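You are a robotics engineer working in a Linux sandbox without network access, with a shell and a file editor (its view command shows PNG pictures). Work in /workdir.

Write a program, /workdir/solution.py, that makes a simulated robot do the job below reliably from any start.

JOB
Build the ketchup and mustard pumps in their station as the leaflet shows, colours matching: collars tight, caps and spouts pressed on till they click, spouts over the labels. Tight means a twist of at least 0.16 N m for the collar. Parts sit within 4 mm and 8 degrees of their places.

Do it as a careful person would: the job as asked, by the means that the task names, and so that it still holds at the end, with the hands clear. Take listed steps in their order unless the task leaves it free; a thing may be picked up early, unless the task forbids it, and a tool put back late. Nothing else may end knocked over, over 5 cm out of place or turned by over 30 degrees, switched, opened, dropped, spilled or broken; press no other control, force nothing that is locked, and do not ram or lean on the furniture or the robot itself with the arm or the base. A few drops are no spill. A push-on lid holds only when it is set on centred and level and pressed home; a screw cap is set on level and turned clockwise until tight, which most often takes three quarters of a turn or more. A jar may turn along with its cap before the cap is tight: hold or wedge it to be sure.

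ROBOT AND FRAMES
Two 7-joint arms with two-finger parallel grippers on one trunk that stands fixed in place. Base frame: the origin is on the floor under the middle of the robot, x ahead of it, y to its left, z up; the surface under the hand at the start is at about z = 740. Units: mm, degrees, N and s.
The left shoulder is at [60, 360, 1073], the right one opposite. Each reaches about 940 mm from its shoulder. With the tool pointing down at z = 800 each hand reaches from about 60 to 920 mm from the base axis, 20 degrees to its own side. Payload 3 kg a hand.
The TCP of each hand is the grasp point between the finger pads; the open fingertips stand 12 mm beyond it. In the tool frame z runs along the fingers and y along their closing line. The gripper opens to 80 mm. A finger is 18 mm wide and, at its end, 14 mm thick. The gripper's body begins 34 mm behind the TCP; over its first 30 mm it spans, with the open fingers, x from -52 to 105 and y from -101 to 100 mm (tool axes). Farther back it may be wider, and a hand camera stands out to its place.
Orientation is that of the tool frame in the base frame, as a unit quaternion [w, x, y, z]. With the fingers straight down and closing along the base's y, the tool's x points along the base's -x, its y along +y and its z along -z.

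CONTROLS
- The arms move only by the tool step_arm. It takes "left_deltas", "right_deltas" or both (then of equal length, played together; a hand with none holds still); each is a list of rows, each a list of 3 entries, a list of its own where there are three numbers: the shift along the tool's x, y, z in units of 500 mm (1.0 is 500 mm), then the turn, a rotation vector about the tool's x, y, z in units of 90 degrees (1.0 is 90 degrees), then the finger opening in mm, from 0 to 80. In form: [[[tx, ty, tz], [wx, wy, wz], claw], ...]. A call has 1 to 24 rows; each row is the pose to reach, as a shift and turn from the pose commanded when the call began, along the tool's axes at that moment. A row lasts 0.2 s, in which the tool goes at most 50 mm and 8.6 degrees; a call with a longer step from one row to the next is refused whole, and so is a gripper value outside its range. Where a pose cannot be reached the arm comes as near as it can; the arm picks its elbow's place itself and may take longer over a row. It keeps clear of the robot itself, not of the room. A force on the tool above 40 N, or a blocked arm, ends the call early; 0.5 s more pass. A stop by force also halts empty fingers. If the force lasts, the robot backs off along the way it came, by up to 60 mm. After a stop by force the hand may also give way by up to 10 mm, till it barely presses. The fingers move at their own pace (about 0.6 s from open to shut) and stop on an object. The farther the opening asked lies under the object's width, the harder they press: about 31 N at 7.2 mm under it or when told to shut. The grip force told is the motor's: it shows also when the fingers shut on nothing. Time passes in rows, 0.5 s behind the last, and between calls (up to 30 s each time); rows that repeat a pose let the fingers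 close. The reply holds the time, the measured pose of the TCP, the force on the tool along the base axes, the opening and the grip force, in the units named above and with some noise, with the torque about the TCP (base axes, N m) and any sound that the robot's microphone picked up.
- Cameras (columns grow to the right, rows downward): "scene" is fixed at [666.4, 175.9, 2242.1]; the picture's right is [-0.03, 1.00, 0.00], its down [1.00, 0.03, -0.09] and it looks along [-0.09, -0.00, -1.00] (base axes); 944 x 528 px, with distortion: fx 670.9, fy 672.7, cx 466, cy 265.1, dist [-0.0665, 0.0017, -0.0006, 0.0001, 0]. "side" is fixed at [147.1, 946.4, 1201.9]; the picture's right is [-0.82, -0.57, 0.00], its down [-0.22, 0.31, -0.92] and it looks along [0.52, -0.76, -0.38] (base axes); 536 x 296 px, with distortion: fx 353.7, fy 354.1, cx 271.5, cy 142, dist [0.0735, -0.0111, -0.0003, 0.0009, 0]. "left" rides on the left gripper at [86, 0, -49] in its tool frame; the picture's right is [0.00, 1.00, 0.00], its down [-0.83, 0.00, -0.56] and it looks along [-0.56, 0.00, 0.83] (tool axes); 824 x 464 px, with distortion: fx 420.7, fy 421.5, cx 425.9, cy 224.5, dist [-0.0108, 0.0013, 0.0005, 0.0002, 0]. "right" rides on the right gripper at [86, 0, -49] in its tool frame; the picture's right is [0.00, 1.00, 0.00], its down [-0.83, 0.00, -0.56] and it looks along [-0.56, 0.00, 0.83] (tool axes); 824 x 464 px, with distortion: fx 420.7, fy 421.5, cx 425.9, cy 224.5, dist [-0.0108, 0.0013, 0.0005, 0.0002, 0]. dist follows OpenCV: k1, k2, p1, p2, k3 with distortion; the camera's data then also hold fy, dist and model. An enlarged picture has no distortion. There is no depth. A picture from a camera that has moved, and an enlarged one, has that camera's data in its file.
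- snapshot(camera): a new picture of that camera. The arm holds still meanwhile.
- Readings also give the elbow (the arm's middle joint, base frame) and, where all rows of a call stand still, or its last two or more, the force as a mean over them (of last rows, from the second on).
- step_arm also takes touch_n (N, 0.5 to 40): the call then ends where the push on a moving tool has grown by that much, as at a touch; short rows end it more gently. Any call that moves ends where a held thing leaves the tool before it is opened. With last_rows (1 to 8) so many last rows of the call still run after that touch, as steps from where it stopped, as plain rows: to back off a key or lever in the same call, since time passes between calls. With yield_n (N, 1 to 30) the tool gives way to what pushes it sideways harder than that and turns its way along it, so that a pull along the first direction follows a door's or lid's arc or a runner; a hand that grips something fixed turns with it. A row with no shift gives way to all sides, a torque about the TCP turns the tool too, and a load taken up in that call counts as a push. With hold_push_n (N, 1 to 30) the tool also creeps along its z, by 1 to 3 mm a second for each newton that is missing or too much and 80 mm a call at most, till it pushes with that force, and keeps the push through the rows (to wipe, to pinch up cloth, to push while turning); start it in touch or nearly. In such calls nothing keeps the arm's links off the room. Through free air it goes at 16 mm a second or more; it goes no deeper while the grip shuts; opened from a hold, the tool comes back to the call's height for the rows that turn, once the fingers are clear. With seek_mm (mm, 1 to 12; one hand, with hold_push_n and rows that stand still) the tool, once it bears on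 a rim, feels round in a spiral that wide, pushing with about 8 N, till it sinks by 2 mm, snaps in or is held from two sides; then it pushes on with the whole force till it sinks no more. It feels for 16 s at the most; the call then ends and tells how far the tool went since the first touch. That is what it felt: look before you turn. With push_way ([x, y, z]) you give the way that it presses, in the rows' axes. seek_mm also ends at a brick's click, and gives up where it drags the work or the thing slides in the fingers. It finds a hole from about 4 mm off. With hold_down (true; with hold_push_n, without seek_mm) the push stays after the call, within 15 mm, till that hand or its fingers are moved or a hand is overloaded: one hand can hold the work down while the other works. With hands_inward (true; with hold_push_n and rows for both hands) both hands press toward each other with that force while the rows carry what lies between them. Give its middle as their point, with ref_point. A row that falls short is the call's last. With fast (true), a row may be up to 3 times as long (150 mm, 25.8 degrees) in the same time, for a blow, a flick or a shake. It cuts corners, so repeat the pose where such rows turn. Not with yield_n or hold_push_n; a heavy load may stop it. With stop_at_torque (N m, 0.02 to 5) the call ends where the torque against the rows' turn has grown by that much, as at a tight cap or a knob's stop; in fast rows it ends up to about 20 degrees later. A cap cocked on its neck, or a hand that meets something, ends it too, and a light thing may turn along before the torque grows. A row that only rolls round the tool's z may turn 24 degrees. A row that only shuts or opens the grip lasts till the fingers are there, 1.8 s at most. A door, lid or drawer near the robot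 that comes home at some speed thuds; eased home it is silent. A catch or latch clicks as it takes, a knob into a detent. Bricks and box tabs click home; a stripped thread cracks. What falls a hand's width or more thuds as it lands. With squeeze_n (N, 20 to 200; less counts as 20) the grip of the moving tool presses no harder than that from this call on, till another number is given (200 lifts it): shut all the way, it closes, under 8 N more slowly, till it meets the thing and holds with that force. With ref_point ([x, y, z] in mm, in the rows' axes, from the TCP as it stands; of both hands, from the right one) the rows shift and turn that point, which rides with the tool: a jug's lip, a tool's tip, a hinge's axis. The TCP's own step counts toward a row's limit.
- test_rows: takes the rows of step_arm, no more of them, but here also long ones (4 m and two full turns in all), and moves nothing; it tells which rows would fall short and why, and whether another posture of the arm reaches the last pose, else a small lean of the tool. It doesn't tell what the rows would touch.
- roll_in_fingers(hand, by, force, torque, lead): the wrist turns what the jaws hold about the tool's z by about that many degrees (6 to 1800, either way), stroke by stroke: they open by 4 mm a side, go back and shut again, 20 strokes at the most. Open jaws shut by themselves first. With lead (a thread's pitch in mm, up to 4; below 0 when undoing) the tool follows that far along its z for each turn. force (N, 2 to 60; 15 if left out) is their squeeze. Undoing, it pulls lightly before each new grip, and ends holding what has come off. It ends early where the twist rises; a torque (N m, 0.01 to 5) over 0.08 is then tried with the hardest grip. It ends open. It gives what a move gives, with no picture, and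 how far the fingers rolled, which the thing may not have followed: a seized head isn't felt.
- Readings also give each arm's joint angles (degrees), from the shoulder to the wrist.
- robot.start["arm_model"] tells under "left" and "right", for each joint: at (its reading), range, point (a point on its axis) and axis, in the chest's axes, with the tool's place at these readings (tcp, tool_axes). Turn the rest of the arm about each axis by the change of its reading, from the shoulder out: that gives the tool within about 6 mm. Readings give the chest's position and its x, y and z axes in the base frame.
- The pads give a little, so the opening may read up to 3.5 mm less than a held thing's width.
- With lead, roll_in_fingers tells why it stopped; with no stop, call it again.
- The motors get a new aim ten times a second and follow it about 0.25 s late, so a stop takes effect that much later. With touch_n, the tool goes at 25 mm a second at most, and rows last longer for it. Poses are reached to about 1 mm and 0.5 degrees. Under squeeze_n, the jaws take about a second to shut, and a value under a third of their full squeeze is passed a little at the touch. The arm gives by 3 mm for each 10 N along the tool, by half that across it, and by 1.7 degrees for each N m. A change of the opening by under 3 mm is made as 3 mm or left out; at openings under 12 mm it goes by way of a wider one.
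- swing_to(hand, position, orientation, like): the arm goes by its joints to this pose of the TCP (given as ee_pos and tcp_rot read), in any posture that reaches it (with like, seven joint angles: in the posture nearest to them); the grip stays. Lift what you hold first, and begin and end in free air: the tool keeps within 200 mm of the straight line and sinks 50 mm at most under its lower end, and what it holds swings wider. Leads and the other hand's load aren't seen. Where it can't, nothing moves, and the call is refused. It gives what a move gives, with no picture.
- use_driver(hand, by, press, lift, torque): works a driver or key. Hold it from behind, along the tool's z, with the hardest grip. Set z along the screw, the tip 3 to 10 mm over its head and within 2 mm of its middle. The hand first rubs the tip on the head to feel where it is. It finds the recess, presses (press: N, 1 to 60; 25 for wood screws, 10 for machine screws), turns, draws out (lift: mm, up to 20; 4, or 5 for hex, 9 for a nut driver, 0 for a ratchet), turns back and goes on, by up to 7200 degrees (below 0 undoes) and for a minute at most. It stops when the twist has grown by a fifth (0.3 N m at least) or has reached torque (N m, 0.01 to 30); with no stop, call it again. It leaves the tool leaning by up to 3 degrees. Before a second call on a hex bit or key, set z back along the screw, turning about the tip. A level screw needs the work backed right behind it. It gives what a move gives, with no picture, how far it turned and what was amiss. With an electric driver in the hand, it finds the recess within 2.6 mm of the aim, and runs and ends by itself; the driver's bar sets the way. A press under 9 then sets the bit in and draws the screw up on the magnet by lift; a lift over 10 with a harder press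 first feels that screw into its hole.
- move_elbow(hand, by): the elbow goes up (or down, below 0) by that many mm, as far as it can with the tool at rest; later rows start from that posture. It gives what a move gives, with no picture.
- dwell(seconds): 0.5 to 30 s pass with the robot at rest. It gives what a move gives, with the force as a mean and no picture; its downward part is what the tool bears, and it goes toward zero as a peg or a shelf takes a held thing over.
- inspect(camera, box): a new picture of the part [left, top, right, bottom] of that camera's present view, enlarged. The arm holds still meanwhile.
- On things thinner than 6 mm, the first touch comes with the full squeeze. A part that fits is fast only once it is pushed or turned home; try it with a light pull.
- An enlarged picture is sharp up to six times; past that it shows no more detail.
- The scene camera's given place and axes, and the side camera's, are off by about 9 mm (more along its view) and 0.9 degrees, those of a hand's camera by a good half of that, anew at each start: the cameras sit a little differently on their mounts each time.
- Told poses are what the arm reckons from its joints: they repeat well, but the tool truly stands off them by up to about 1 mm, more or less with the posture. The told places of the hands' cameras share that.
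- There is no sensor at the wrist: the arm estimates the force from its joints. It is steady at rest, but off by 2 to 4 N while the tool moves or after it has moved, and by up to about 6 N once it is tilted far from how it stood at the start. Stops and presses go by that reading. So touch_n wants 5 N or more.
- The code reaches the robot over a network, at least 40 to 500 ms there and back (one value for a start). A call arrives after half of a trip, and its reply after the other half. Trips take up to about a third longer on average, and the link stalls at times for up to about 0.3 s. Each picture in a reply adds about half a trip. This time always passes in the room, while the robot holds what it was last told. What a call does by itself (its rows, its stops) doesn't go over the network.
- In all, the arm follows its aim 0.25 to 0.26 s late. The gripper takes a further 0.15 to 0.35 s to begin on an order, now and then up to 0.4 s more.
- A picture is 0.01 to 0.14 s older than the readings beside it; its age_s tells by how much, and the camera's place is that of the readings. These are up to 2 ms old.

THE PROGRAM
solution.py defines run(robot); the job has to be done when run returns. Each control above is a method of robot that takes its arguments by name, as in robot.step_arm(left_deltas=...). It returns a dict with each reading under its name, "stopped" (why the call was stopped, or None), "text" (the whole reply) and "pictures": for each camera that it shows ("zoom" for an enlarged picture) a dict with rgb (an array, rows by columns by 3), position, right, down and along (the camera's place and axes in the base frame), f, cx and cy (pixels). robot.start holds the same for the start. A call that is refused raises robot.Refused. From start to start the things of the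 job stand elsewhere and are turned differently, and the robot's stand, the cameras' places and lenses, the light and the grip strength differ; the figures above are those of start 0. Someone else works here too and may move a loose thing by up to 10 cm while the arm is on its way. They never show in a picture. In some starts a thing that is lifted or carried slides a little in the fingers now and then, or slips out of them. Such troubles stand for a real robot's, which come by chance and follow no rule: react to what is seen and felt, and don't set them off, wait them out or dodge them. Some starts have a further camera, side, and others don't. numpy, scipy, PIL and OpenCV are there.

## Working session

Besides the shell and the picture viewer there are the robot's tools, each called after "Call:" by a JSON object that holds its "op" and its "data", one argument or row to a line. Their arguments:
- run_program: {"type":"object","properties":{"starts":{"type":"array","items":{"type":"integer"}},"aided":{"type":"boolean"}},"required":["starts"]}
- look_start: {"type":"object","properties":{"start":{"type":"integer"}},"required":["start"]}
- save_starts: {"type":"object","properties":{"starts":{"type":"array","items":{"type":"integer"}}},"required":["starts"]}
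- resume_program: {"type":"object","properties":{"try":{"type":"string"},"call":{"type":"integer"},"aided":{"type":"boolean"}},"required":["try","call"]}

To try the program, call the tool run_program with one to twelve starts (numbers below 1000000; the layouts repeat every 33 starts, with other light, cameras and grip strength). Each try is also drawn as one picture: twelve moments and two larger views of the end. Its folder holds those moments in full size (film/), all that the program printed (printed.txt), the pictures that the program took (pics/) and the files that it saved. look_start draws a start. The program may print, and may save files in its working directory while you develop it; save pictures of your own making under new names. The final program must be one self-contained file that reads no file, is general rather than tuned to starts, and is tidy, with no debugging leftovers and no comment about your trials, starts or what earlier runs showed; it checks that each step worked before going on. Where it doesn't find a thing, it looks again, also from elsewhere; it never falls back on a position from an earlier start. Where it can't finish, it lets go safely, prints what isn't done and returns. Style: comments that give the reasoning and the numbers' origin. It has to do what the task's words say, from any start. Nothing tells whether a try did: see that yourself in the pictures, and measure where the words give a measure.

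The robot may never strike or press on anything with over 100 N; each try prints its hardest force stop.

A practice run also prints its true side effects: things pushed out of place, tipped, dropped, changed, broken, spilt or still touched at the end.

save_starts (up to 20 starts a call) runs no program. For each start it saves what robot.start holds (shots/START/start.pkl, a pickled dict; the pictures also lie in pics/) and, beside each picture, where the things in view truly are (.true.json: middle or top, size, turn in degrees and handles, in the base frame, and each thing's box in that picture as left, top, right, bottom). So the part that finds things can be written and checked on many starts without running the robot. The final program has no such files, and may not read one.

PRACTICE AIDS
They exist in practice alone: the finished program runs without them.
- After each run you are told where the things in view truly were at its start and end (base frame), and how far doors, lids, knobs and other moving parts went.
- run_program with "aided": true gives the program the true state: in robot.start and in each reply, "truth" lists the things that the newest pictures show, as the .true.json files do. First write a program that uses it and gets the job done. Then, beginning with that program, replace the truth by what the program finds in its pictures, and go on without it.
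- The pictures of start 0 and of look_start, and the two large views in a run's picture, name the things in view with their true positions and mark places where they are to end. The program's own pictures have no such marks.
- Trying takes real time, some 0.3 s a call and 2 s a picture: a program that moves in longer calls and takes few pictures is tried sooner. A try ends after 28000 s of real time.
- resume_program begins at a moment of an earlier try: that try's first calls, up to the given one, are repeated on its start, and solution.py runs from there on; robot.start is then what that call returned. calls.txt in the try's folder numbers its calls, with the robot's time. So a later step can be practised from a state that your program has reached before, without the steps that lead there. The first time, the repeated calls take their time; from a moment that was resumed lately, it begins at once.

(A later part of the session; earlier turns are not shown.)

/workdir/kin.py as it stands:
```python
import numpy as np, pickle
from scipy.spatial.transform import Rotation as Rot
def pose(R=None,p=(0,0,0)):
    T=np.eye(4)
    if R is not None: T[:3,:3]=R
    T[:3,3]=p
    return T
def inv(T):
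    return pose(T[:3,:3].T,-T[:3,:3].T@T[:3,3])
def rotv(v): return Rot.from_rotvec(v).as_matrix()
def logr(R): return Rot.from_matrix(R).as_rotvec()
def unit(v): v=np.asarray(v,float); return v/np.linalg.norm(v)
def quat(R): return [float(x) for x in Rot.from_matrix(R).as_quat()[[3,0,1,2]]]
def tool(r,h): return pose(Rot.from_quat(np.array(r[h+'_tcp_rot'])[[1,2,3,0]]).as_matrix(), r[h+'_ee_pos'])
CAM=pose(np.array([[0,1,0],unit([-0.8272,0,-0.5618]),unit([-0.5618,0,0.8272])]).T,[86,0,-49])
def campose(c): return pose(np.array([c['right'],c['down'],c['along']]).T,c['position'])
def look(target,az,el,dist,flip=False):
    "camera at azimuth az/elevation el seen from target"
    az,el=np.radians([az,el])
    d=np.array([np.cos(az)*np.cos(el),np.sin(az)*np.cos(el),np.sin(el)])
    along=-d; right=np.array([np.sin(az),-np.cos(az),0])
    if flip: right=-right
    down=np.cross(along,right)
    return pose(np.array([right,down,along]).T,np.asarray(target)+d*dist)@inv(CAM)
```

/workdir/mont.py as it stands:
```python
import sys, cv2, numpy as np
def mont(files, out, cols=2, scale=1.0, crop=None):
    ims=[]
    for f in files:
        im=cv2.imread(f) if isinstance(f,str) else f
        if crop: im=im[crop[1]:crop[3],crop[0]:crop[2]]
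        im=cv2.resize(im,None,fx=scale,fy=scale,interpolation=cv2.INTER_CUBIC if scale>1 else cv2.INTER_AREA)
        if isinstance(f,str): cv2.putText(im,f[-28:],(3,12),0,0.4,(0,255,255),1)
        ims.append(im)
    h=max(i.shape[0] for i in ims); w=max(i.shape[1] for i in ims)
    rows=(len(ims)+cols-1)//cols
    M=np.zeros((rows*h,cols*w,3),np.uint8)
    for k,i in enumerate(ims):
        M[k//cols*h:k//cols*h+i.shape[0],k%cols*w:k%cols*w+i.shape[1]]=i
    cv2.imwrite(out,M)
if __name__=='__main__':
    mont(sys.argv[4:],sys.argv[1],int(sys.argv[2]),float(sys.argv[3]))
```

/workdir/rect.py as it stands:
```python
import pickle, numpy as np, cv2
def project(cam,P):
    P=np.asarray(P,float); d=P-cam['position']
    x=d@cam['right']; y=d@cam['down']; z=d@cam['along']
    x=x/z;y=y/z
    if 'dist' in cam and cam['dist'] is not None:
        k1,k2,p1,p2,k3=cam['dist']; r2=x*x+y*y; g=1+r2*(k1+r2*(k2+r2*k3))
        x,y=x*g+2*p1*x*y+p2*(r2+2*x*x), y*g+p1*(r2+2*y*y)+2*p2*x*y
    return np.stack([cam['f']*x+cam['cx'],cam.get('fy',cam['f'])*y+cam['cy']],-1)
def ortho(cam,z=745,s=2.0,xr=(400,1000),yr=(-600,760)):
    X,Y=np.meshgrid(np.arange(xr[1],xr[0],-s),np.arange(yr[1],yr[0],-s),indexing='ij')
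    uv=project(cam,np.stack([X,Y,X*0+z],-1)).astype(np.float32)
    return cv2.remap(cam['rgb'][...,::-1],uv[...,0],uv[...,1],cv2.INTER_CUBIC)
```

View /workdir/tmp/m1.png

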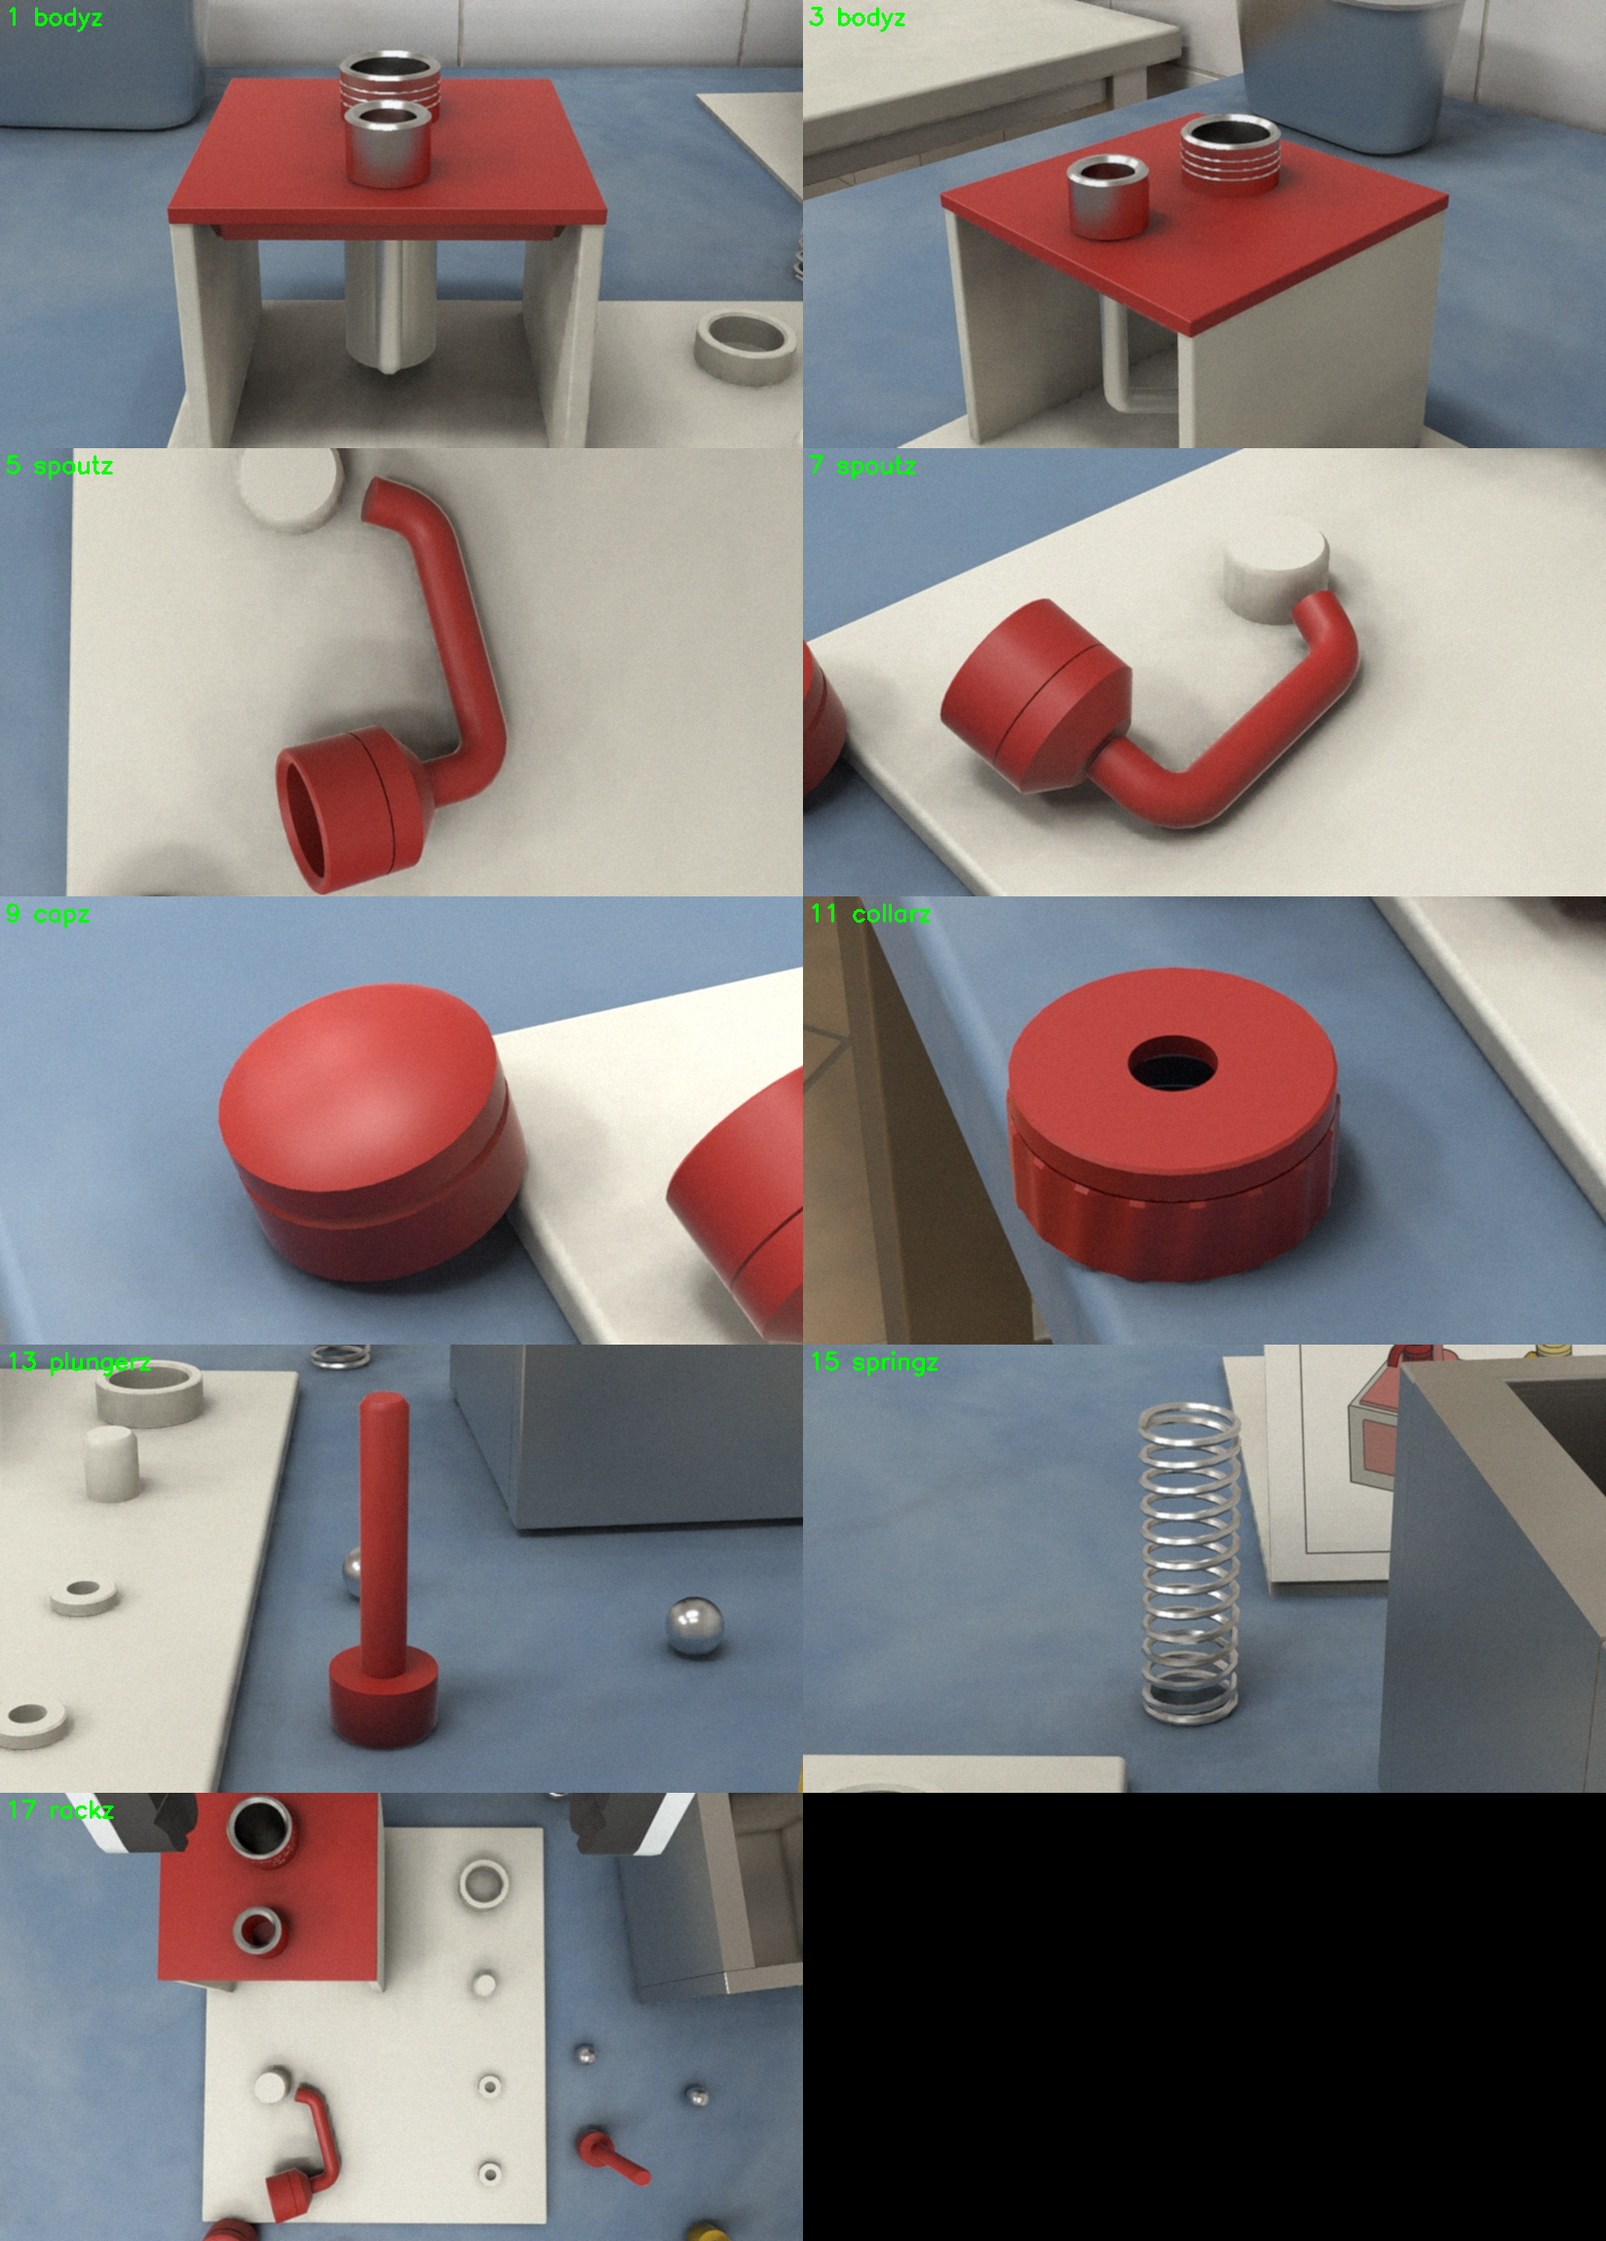

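```bash
cd /workdir; cat >> kin.py <<'E'
DOWN=np.diag([-1.,1,-1])
def Rz(a): return rotv([0,0,np.radians(a)])
def Ry(a): return rotv([0,np.radians(a),0])
def Rx(a): return rotv([np.radians(a),0,0])
class Kin:
    def __init__(s,start,h):
        m=start['arm_model'][h]; C=pose(np.array(start['chest axes']).T,start['chest position'])
        s.q0=np.radians(m['at']); s.lo,s.hi=np.radians(m['range']).T
        s.pt=np.array(m['point'])@C[:3,:3].T+C[:3,3]; ax=np.array(m['axis'])@C[:3,:3].T
        s.ax=ax/np.linalg.norm(ax,axis=1)[:,None]
        s.T0=C@pose(Rot.from_matrix(np.array(m['tool_axes']).T).as_matrix(),m['tcp'])
    def fk(s,q):
        R=Rot.from_rotvec(s.ax*(q-s.q0)[:,None]).as_matrix(); T=np.eye(4); P=[];A=[]
        for i in range(7):
            P.append(T[:3,:3]@s.pt[i]+T[:3,3]); A.append(T[:3,:3]@s.ax[i])
            T=T@pose(R[i],s.pt[i]-R[i]@s.pt[i])
        return T@s.T0,np.array(P),np.array(A)
    def ik(s,T,q,it=60):
        q=q.copy(); mid=(s.lo+s.hi)/2; half=(s.hi-s.lo)/2
        for k in range(it):
            F,P,A=s.fk(q)
            e=np.r_[(T[:3,3]-F[:3,3])/300,logr(T[:3,:3]@F[:3,:3].T)]
            J=np.vstack([np.cross(A,F[:3,3]-P).T/300,A.T])
            Jp=J.T@np.linalg.inv(J@J.T+1e-3*np.eye(6))
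            z=-0.3*((q-mid)/half)**3*(k<it-10)
            d=Jp@(e-J@z)+z
            q=np.clip(q+d*min(1,0.4/np.abs(d).max()),s.lo+.05,s.hi-.05)
        return q,np.linalg.norm(e)*300
E
cat > solution.py <<'E'
import sys,time; sys.path.insert(0,'/workdir')
from kin import *
from rect import project
def run(robot):
    log=[]; K={h:Kin(robot.start,h) for h in('left','right')}; last=[robot.start]
    def go(h,T):
        q=np.radians(last[0][h+'_joint angles'])
        best=None
        for seed in (q,K[h].q0,K[h].q0+[0,0,0,0,0,0,1.5],K[h].q0-[0,0,0,0,0,0,2]):
            qq,e=K[h].ik(T,seed)
            if e<2: best=qq;break
        if best is None: print('no ik',h,T[:3,3]); return False
        try:
            t=time.time(); r=robot.swing_to(hand=h,position=[float(x) for x in T[:3,3]],orientation=quat(T[:3,:3]),like=[float(x) for x in np.degrees(best)]); last[0]=r
            F=K[h].fk(np.radians(r[h+'_joint angles']))[0]
            print(h,r['time'],'%.1f'%(time.time()-t),np.round(np.degrees(best)),np.round(r[h+'_joint angles']-np.degrees(best)),np.round(r[h+'_ee_pos']-T[:3,3],1),np.round(F[:3,3]-r[h+'_ee_pos'],1),r['stopped'])
            return True
        except robot.Refused as e: print('refused',e,np.round(np.degrees(best))); return False
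    def snap(h,tag):
        t=time.time(); r=robot.snapshot(camera=h); log.append((tag,h,r,last[0])); return r['pictures'][h]
    for h,s in(('left',1),('right',-1)): go(h,pose(DOWN,[330,s*420,1120]))
    log.append(('scene','scene',robot.snapshot(camera='scene'),last[0]))
    for h,s in(('left',1),('right',-1)):
        y0=50+s*60
        for p,tilt,roll in [([620,y0,1060],10,0),([700,y0,1100],30,0),([700,y0,1100],45,50),([700,y0,1100],45,-50),([750,y0+s*150,1100],20,-s*40),([750,y0-s*150,1100],20,s*40),
             ([650,y0,1040],-20,0),([650,y0,1040],0,90),([650,y0,1040],0,-90),([600,y0,1040],0,170),([650,y0+s*250,1040],-20,0)]:
            if go(h,pose(Ry(-tilt)@Rz(roll)@DOWN,p)): snap(h,'cal')
        go(h,pose(DOWN,[330,s*420,1120]))
    # the right hand as the left camera sees it
    if robot.start['left_ee_pos'][0]==472.6:
      for roll in (0,90,-90,45):
        go('right',pose(Rz(roll)@DOWN,[560,-130,1000]))
        if go('left',look([560,-130,1080],90,12,420)): snap('left','hand')
    pickle.dump(log,open('log.pkl','wb'))
E
```

```text
(no output)
```

Call:
{"op": "run_program", "data": {
  "starts": [0,3,7]
}}

```text
start 0: the program ran to its end; ended at 98 s after 59 calls; force stops 0; side effects: none; picture: runs/005_start0/film.png
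truly, at the start (base frame, mm): sauce station middle [737.0, 134.0, 787.0], turned 97.0 degrees; pump body middle [720.0, 495.0, 807.0], turned -90.0 degrees; valve ball middle [622.0, 297.0, 747.0], turned 29.0 degrees; valve ball middle [593.0, 219.0, 747.0], turned -143.0 degrees; spring middle [820.0, 312.0, 775.0], turned 97.0 degrees; plunger middle [558.0, 292.0, 777.0], turned -62.0 degrees; pump body middle [720.0, -195.0, 807.0], turned -90.0 degrees; valve ball middle [491.0, -133.0, 747.0], turned -25.0 degrees; valve ball middle [684.0, -33.0, 755.0], turned 113.0 degrees; spring middle [705.0, -292.0, 775.0], turned -152.0 degrees; plunger middle [493.0, 214.0, 777.0], turned 24.0 degrees; collar middle [458.0, 468.0, 749.0], turned -54.0 degrees; plunger cap middle [490.0, 544.0, 755.0], turned -1.0 degrees; spout middle [559.0, 495.0, 760.0], turned -74.0 degrees; collar middle [463.0, -73.0, 749.0], turned 79.0 degrees; plunger cap middle [823.0, -101.0, 751.0], turned 60.0 degrees
truly, at the end (base frame, mm): sauce station middle [737.0, 134.0, 787.0], turned 97.0 degrees; pump body middle [720.0, 495.0, 807.0], turned -90.0 degrees; valve ball middle [622.0, 297.0, 747.0], turned 29.0 degrees; valve ball middle [593.0, 219.0, 747.0], turned -143.0 degrees; spring middle [820.0, 312.0, 775.0], turned 97.0 degrees; plunger middle [558.0, 292.0, 777.0], turned -62.0 degrees; pump body middle [720.0, -195.0, 807.0], turned -90.0 degrees; valve ball middle [491.0, -133.0, 747.0], turned -25.0 degrees; valve ball middle [684.0, -33.0, 755.0], turned 113.0 degrees; spring middle [705.0, -292.0, 775.0], turned -152.0 degrees; plunger middle [493.0, 214.0, 777.0], turned 24.0 degrees; collar middle [458.0, 468.0, 749.0], turned -54.0 degrees; plunger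 cap middle [490.0, 544.0, 755.0], turned -1.0 degrees; spout middle [559.0, 495.0, 760.0], turned -74.0 degrees; collar middle [463.0, -73.0, 749.0], turned 79.0 degrees; plunger cap middle [823.0, -101.0, 751.0], turned 60.0 degrees
-2. -0.  2.  0. -0. -0.  0.] [-0.3 -0.1  0.3] [0.1 0.1 0.1] None
left 40.6 2.6 [ -7. -54.  -4. 156.  -3.  78.  -9.] [ 0.  0. -0. -0.  0.  0. -0.] [-0.1  0.   0.3] [ 0.6 -0.5 -0.1] None
right 43.6 3.0 [ 19.  16.  15. 102. -12.  55.  40.] [-1.  0.  1. -0. -0.  0.  0.] [ 0.3  0.4 -0.5] [0.  0.1 0.1] None
right 45.2 1.1 [ 36.  19.  -6.  97. -21.  39.  44.] [-1. -0.  1. -0.  0.  0. -0.] [ 0.  -0.4  0.3] [ 0.6 -1.   0.6] None
right 46.8 1.4 [ 36.  17.  -7. 105. -48.  26.  17.] [ 0. -0. -0.  0. -0. -0.  0.] [-0.1  0.3  0.1] [-0.1 -0.  -0.2] None
right 49.8 2.2 [ 94.  44. -73. 106.  37.  22.  62.] [-0. -1.  0. -0. -2. -0.  1.] [0.  0.2 0.4] [ 0.3 -0.4  0.6] None
right 53.0 2.3 [ 45.  22. -32.  94.   8.  48. -28.] [ 1.  0. -1. -0.  1.  0. -0.] [ 0.1 -0.4  0.3] [-0.1 -0.5  0. ] None
no ik right [ 750.  140. 1100.]
right 55.2 1.6 [ 40.  43. -21.  59.  22.  99.  22.] [-1. -0.  2.  0. -1. -0.  1.] [0.2 0.5 0.2] [-0.  -0.4 -0.4] None
right 58.2 2.3 [ 35.  26.  -6.  87.   3.  67. -61.] [ 2. -0. -2.  0.  1. -0. -0.] [-0.2 -0.5  0.4] [ 0.2 -0.1 -0. ] None
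right 62.9 3.3 [ 79.  49. -71.  84.  46.  80.  96.] [-1. -2.  3.  0. -3. -2.  1.] [-0.1 -0.1 -0.5] [ 0.2 -0.1  0.3] None
right 69.2 4.6 [   2.   22.   36.   99.  -14.   64. -128.] [ 1. -0. -1. -0.  1. -0. -0.] [0.1 0.1 0.5] [ 0.  -0.2  0.5] None
right 73.5 3.0 [ 7. 23.  3. 89.  2. 88.  9.] [-2.  0.  3. -0. -1. -0.  1.] [ 0.2 -0.2  0.4] [ 0.4 -0.8  0.1] None
right 76.6 2.3 [ -9. -53.  -2. 156.  -2.  78. -10.] [ 1. -0. -0.  0. -1.  0.  1.] [-0.3  0.4  0.2] [-0.3 -0.3 -0.8] None
right 79.3 3.1 [  3.   5.  22. 123.  -3.  52.  27.] [ 1.  0. -1. -0.  0.  0. -0.] [-0.1  0.2 -0.3] [ 0.1 -0.7 -0.6] None
left 82.2 2.6 [ 40. -12. -31. 120.  40.  68. -96.] [ 0. -0. -0.  0. -0. -0. -0.] [ 0.1  0.3 -0. ] [-0.1  0.7  0.1] None
right 85.3 2.0 [  1.   6.  24. 123.  -3.  52. -63.] [-1.  0.  1. -0.  0.  0. -0.] [ 0.   0.4 -0.2] [-0.   0.  -0.1] None
left 86.3 0.9 [ 35. -12. -27. 120.  41.  69. -96.] [ 1. -0. -0.  0. -0. -0.  0.] [ 0.1 -0.1 -0. ] [-0.1 -0.3 -0.4] None
right 91.5 3.2 [ 35.   5. -11. 123.   1.  52. 114.] [-8. -0.  8. -0. -1.  0.  1.] [-0.3  0.5 -0.3] [-0.3  0.4  0.3] None
left 92.4 1.6 [ 33. -11. -25. 120.  42.  69. -97.] [ 3. -0. -3.  0. -1. -0.  0.] [ 0.2 -0.  -0.2] [-0.2 -0.4 -0.2] None
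right 96.6 3.4 [ 21.   5.   4. 123.  -0.  52. -20.] [-1.  0.  1. -0.  0.  0. -0.] [-0.1  0.  -0.2] [-0.3  0.2 -0.2] None
left 97.4 1.4 [ 33. -11. -25. 120.  42.  69. -97.] [ 3. -0. -3.  0. -1. -0.  0.] [ 0.2 -0.  -0.2] [-0.2 -0.4 -0.2] None

start 3: the program ran to its end; ended at 96 s after 47 calls; force stops 0; side effects: none; picture: runs/005_start3/film.png
truly, at the start (base frame, mm): sauce station middle [656.0, 104.0, 787.0], turned -89.0 degrees; pump body middle [798.0, 464.0, 807.0], turned -95.0 degrees; valve ball middle [855.0, 209.0, 747.0], turned -27.0 degrees; valve ball middle [527.0, 202.0, 747.0], turned -9.0 degrees; spring middle [874.0, 17.0, 775.0], turned 112.0 degrees; plunger middle [770.0, 162.0, 777.0], turned -110.0 degrees; pump body middle [784.0, -288.0, 807.0], turned -91.0 degrees; valve ball middle [752.0, -84.0, 747.0], turned -106.0 degrees; valve ball middle [563.0, -56.0, 747.0], turned -9.0 degrees; spring middle [757.0, 243.0, 775.0], turned -45.0 degrees; plunger middle [807.0, 33.0, 777.0], turned -97.0 degrees; collar middle [525.0, 251.0, 749.0], turned -174.0 degrees; plunger cap middle [594.0, 389.0, 759.0], turned -149.0 degrees; spout middle [707.0, 529.0, 754.0], turned -137.0 degrees; collar middle [807.0, -47.0, 749.0], turned 141.0 degrees; plunger cap middle [634.0, -106.0, 756.0], turned -16.0 degrees
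truly, at the end (base frame, mm): sauce station middle [656.0, 104.0, 787.0], turned -89.0 degrees; pump body middle [798.0, 464.0, 807.0], turned -95.0 degrees; valve ball middle [855.0, 209.0, 747.0], turned -27.0 degrees; valve ball middle [527.0, 202.0, 747.0], turned -9.0 degrees; spring middle [874.0, 17.0, 775.0], turned 112.0 degrees; plunger middle [770.0, 162.0, 777.0], turned -110.0 degrees; pump body middle [784.0, -288.0, 807.0], turned -91.0 degrees; valve ball middle [752.0, -84.0, 747.0], turned -106.0 degrees; valve ball middle [563.0, -56.0, 747.0], turned -9.0 degrees; spring middle [757.0, 243.0, 775.0], turned -45.0 degrees; plunger middle [807.0, 33.0, 777.0], turned -97.0 degrees; collar middle [525.0, 251.0, 749.0], turned -174.0 degrees; plunger cap middle [594.0, 389.0, 759.0], turned -149.0 degrees; spout middle [707.0, 529.0, 754.0], turned -137.0 degrees; collar middle [807.0, -47.0, 749.0], turned 141.0 degrees; plunger cap middle [634.0, -106.0, 756.0], turned -16.0 degrees
10.  10.  70.] [-0. -0.  0.  0. -0. -0. -0.] [0.2 0.2 0.4] [ 0.   0.2 -0.7] None
left 17.7 2.6 [ 50.  11. -31. 117. -40.  15.   7.] [-1. -0.  1. -0. -0.  0.  0.] [0.2 0.2 0.4] [-0.1 -0.2 -0.3] None
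left 20.5 1.7 [ 25.  16. -18. 100.   3.  45. -33.] [ 1.  0. -1.  0.  1.  0. -1.] [-0.1  0.  -0.1] [ 0.  -0.1 -0.4] None
left 24.6 3.5 [ 58.  45. -43.  64.  21.  63.  62.] [ 0.  0. -1.  0.  0. -0. -0.] [-0.4  0.1 -0.8] [0.2 0.  0.5] None
left 27.6 1.9 [ 39.  33. -26.  77.  19.  93.  13.] [ 1.  0. -2. -0.  1.  0. -0.] [-0.4 -0.6  0.1] [ 0.1 -0.3 -0.1] None
left 31.3 2.7 [ 82.  44. -77.  97.  45.  76.  86.] [-1. -2.  2.  0. -2. -2.  2.] [0.3 0.  0.5] [ 0.5  0.1 -0.4] None
left 36.8 3.6 [ 16.  18.   8. 100.  -3.  63. -65.] [-0.  0.  0. -0. -0.  0.  0.] [0.1 0.5 0.4] [-0.2 -0.1 -0.3] None
left 40.8 2.6 [ -14.   12.   41.  111.   -9.   60. -159.] [ 1. -0. -1.  0.  1. -0. -1.] [-0.5 -0.2  0.1] [-0.2 -0.5 -0.3] None
left 46.4 3.7 [ 2. 21. -2. 91.  1. 87. -1.] [-0.  0.  0. -0. -0.  0.  0.] [-0.1 -0.4  0.4] [ 0.2 -0.4 -0.4] None
left 50.4 3.3 [ -8. -53.  -4. 156.  -3.  78.  -9.] [ 0.  0. -0. -0. -0. -0.  0.] [-0.2  0.3  0. ] [0.5 0.1 0.1] None
right 53.7 2.4 [ 22.  16.  13. 102. -11.  55.  39.] [-1.  0.  1. -0. -1.  0.  0.] [-0.2  1.3 -0.5] [-0.1 -1.  -0.7] None
right 56.1 1.9 [ 37.  19.  -7.  97. -20.  39.  44.] [-0.  0.  1. -0. -0.  0.  0.] [ 0.   0.1 -0.5] [-0.2 -0.2 -0.6] None
right 58.6 1.7 [ 37.  17.  -8. 105. -47.  26.  17.] [ 0. -0. -0.  0.  0. -0. -0.] [-0.2  0.1  0.5] [-0.1 -0.1 -0.3] None
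right 62.4 3.3 [ 94.  44. -73. 106.  38.  23.  61.] [-0. -1.  1.  0. -1. -0.  1.] [-0.3  0.2  0.4] [ 0.2 -0.4 -0. ] None
right 66.4 2.8 [ 45.  22. -32.  94.   8.  48. -28.] [ 0.  0. -1. -0.  0.  0. -0.] [0.  0.2 0.5] [-0.2 -0.5 -1. ] None
no ik right [ 750.  140. 1100.]
right 69.5 2.2 [ 40.  43. -21.  59.  22.  99.  22.] [-1. -0.  1.  0. -1. -0.  0.] [0.  0.5 0.5] [ 0.3 -0.5 -0.4] None
right 73.5 2.8 [ 36.  26.  -6.  87.   3.  67. -61.] [-1. -0.  1.  0. -0. -0. -0.] [0.2 0.1 0.3] [-0.5  0.1 -0.4] None
right 79.0 3.8 [ 78.  46. -68.  85.  43.  78.  98.] [-1. -1.  1.  0. -1. -0.  1.] [-0.3  0.2 -0.6] [-0.3  0.3 -0.5] None
right 86.2 6.1 [   8.   20.   29.   99.  -11.   64. -130.] [-0. -0.  0.  0. -0. -0.  0.] [ 0.1  0.2 -0.1] [-0.6  0.2  0.3] None
right 91.3 3.4 [11. 23. -2. 89.  4. 88.  7.] [-0. -0.  0.  0. -0. -0.  0.] [ 0.2 -0.5 -0.4] [ 0.3 -0.9  0.3] None
right 95.3 2.9 [ -5. -54.  -6. 156.  -5.  78.  -7.] [-0.  0.  0. -0. -0. -0. -0.] [-0.5 -0.2  0. ] [ 0.6 -0.2  0.1] None

start 7: the program ran to its end; ended at 76 s after 47 calls; force stops 0; side effects: none; picture: runs/005_start7/film.png
truly, at the start (base frame, mm): sauce station middle [701.0, 20.0, 787.0], turned -93.0 degrees; pump body middle [720.0, 345.0, 807.0], turned -90.0 degrees; valve ball middle [475.0, -34.0, 747.0], turned -175.0 degrees; valve ball middle [483.0, 260.0, 747.0], turned 101.0 degrees; spring middle [805.0, 14.0, 775.0], turned 90.0 degrees; plunger middle [876.0, 312.0, 777.0], turned 24.0 degrees; pump body middle [880.0, -407.0, 777.0], turned -79.0 degrees; valve ball middle [479.0, -220.0, 747.0], turned -61.0 degrees; valve ball middle [448.0, -70.0, 747.0], turned -34.0 degrees; spring middle [810.0, -120.0, 775.0], turned 44.0 degrees; plunger middle [502.0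, -89.0, 777.0], turned -67.0 degrees; collar middle [545.0, 292.0, 757.0], turned 47.0 degrees; plunger cap middle [563.0, -18.0, 751.0], turned -179.0 degrees; spout middle [514.0, 134.0, 752.0], turned -4.0 degrees; collar middle [616.0, -186.0, 757.0], turned 119.0 degrees; plunger cap middle [591.0, -99.0, 751.0], turned -29.0 degrees
truly, at the end (base frame, mm): sauce station middle [701.0, 20.0, 787.0], turned -93.0 degrees; pump body middle [720.0, 345.0, 807.0], turned -90.0 degrees; valve ball middle [475.0, -34.0, 747.0], turned -175.0 degrees; valve ball middle [483.0, 260.0, 747.0], turned 101.0 degrees; spring middle [805.0, 14.0, 775.0], turned 90.0 degrees; plunger middle [876.0, 312.0, 777.0], turned 24.0 degrees; pump body middle [880.0, -407.0, 777.0], turned -79.0 degrees; valve ball middle [479.0, -220.0, 747.0], turned -61.0 degrees; valve ball middle [448.0, -70.0, 747.0], turned -34.0 degrees; spring middle [810.0, -120.0, 775.0], turned 44.0 degrees; plunger middle [502.0, -89.0, 777.0], turned -67.0 degrees; collar middle [545.0, 292.0, 757.0], turned 47.0 degrees; plunger cap middle [563.0, -18.0, 751.0], turned -179.0 degrees; spout middle [514.0, 134.0, 752.0], turned -4.0 degrees; collar middle [616.0, -186.0, 757.0], turned 119.0 degrees; plunger cap middle [591.0, -99.0, 751.0], turned -29.0 degrees
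 -0.  0.  0. -1.  0.  1.] [-0.4  0.5  0.2] [ 0.2 -0.9 -0.1] None
left 13.5 1.9 [ 52.  11. -33. 117. -39.  15.   6.] [-1. -0.  1. -0. -1.  0.  0.] [-0.3  0.  -0.2] [ 0.4 -1.1  1.1] None
left 15.5 1.9 [ 26.  16. -19. 100.   3.  45. -33.] [ 1.  0. -2. -0.  1.  0. -0.] [-0.4  0.4  0.1] [ 0.5 -0.6  0.2] None
left 18.6 3.6 [ 58.  45. -43.  64.  22.  63.  62.] [-1. -0.  1. -0. -1. -0.  1.] [ 0.1  0.2 -0.5] [ 0.1 -0.8  0. ] None
left 20.8 1.5 [ 39.  33. -25.  77.  19.  93.  13.] [ 1.  0. -2. -0.  1.  0. -1.] [ 0.  -0.4 -0.1] [ 0.2 -0.6  0.5] None
left 23.4 2.1 [ 82.  44. -77.  97.  45.  76.  87.] [-1. -2.  2.  0. -2. -1.  1.] [0.  0.1 0.2] [-0.3 -0.1 -0.6] None
left 28.0 3.1 [ 17.  18.   7. 100.  -2.  63. -66.] [ 1.  0. -1. -0.  0.  0. -0.] [ 0.2 -0.5  0.2] [-0.  -0.1  0.1] None
left 31.2 2.7 [ -11.   12.   38.  111.   -9.   60. -159.] [ 2. -0. -2.  0.  1. -0. -0.] [-0.6  0.1  0. ] [ 0.1 -0.2 -0.2] None
left 35.8 3.5 [  8.  22. -10.  91.   3.  87.  -2.] [-1. -0.  1.  0. -0. -0.  0.] [-0.1 -0.2  0. ] [ 0.2  0.  -0.1] None
left 38.9 2.2 [ -4. -54.  -7. 156.  -6.  78.  -7.] [-0. -0.  0.  0.  0. -0.  0.] [-0.3  0.4 -0.2] [ 0.3 -0.7  0.6] None
right 42.4 2.4 [ 19.  16.  15. 102. -12.  55.  40.] [-1. -0.  1.  0. -0.  0.  0.] [-0.5 -0.2  0.4] [ 0.3 -0.6 -0. ] None
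right 44.6 2.2 [ 36.  19.  -6.  97. -21.  39.  44.] [-1.  0.  1. -0. -0.  0.  0.] [-0.2  0.7  0.2] [ 0.1  0.  -0.2] None
right 47.0 1.9 [ 36.  17.  -7. 105. -48.  26.  17.] [ 0. -0. -0. -0. -0. -0.  0.] [ 0.5 -0.6  0. ] [ 0.3 -0.1  0.9] None
right 50.0 2.5 [ 94.  44. -73. 106.  37.  22.  62.] [-0. -1.  1.  0. -2. -0.  1.] [-0.3  0.6  0.1] [-0. -0. -0.] None
right 53.1 2.3 [ 45.  22. -32.  94.   8.  48. -28.] [ 1.  0. -1. -0.  1.  0. -0.] [0.  0.2 0. ] [ 0.  -0.3 -0.8] None
no ik right [ 750.  140. 1100.]
right 55.2 1.5 [ 40.  43. -21.  59.  22.  99.  22.] [-1. -0.  1. -0. -1. -0.  1.] [ 0.9 -0.2 -0.3] [0.  0.  0.5] None
right 58.1 2.1 [ 36.  26.  -6.  87.   3.  67. -61.] [-0. -0.  0.  0. -0. -0.  0.] [-0.3  0.3 -0.4] [-0.2 -0.3  0.3] None
right 62.8 3.3 [ 77.  45. -66.  85.  41.  77.  99.] [ 0.  0. -1.  0.  1.  0. -0.] [-0.3  0.4 -0.3] [-0.  -0.   0.2] None
right 69.1 4.5 [  11.   20.   25.   99.   -9.   63. -131.] [ 0. -0. -0. -0.  0.  0. -0.] [-0.4 -0.2  0.2] [ 0.8 -1.1 -0.1] None
right 73.3 3.4 [13. 23. -5. 89.  5. 88.  7.] [-3.  0.  3. -0. -1.  0.  1.] [ 0.2 -0.5 -0.5] [-0.  -0.3 -0.1] None
right 76.4 2.1 [ -5. -54.  -6. 156.  -5.  78.  -7.] [-0. -0.  0.  0. -0. -0.  0.] [0.1 0.  0. ] [-0.   0.2  0.4] None
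```

```bash
ls /workdir/runs
```

```text
003_start0
004_start0
005_start0
005_start3
005_start7
```

```bash
cd /workdir; python3 - <<'E'
import pickle,cv2
from kin import *
from rect import project
from mont import mont
L=pickle.load(open('runs/005_start0/log.pkl','rb'))
ims=[]
for i,(t,h,r,st) in enumerate(L):
    if t=='hand':
        c=r['pictures'][h]; T=tool(st,'right')
        # orthographic-like rectification onto plane y = tcp y
        s=0.8
        X,Z=np.meshgrid(np.arange(-200,200,s),np.arange(330,-40,-s))
        P=np.stack([T[0,3]-X,X*0+T[1,3],T[2,3]+Z],-1)
        uv=project(c,P).astype(np.float32)
        im=cv2.remap(c['rgb'][...,::-1],uv[...,0],uv[...,1],cv2.INTER_CUBIC).copy()
        for x in range(-200,201,50): cv2.line(im,(int((x+200)/s),0),(int((x+200)/s),999),(0,160,0),1); cv2.putText(im,str(x),(int((x+200)/s),12),0,.4,(0,0,255))
        for z in range(0,330,50): cv2.line(im,(0,int((330-z)/s)),(999,int((330-z)/s)),(0,160,0),1); cv2.putText(im,str(z),(0,int((330-z)/s)),0,.4,(0,0,255))
        ims.append(cv2.resize(im,None,fx=1.5,fy=1.5,interpolation=cv2.INTER_CUBIC))
mont(ims,'tmp/m1.png',2,1)
mont([r['pictures'][h]['rgb'][...,::-1] for t,h,r,st in L if t in('cal','scene')][:12],'tmp/m2.png',4,0.45)
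E
```

```text
(no output)
```

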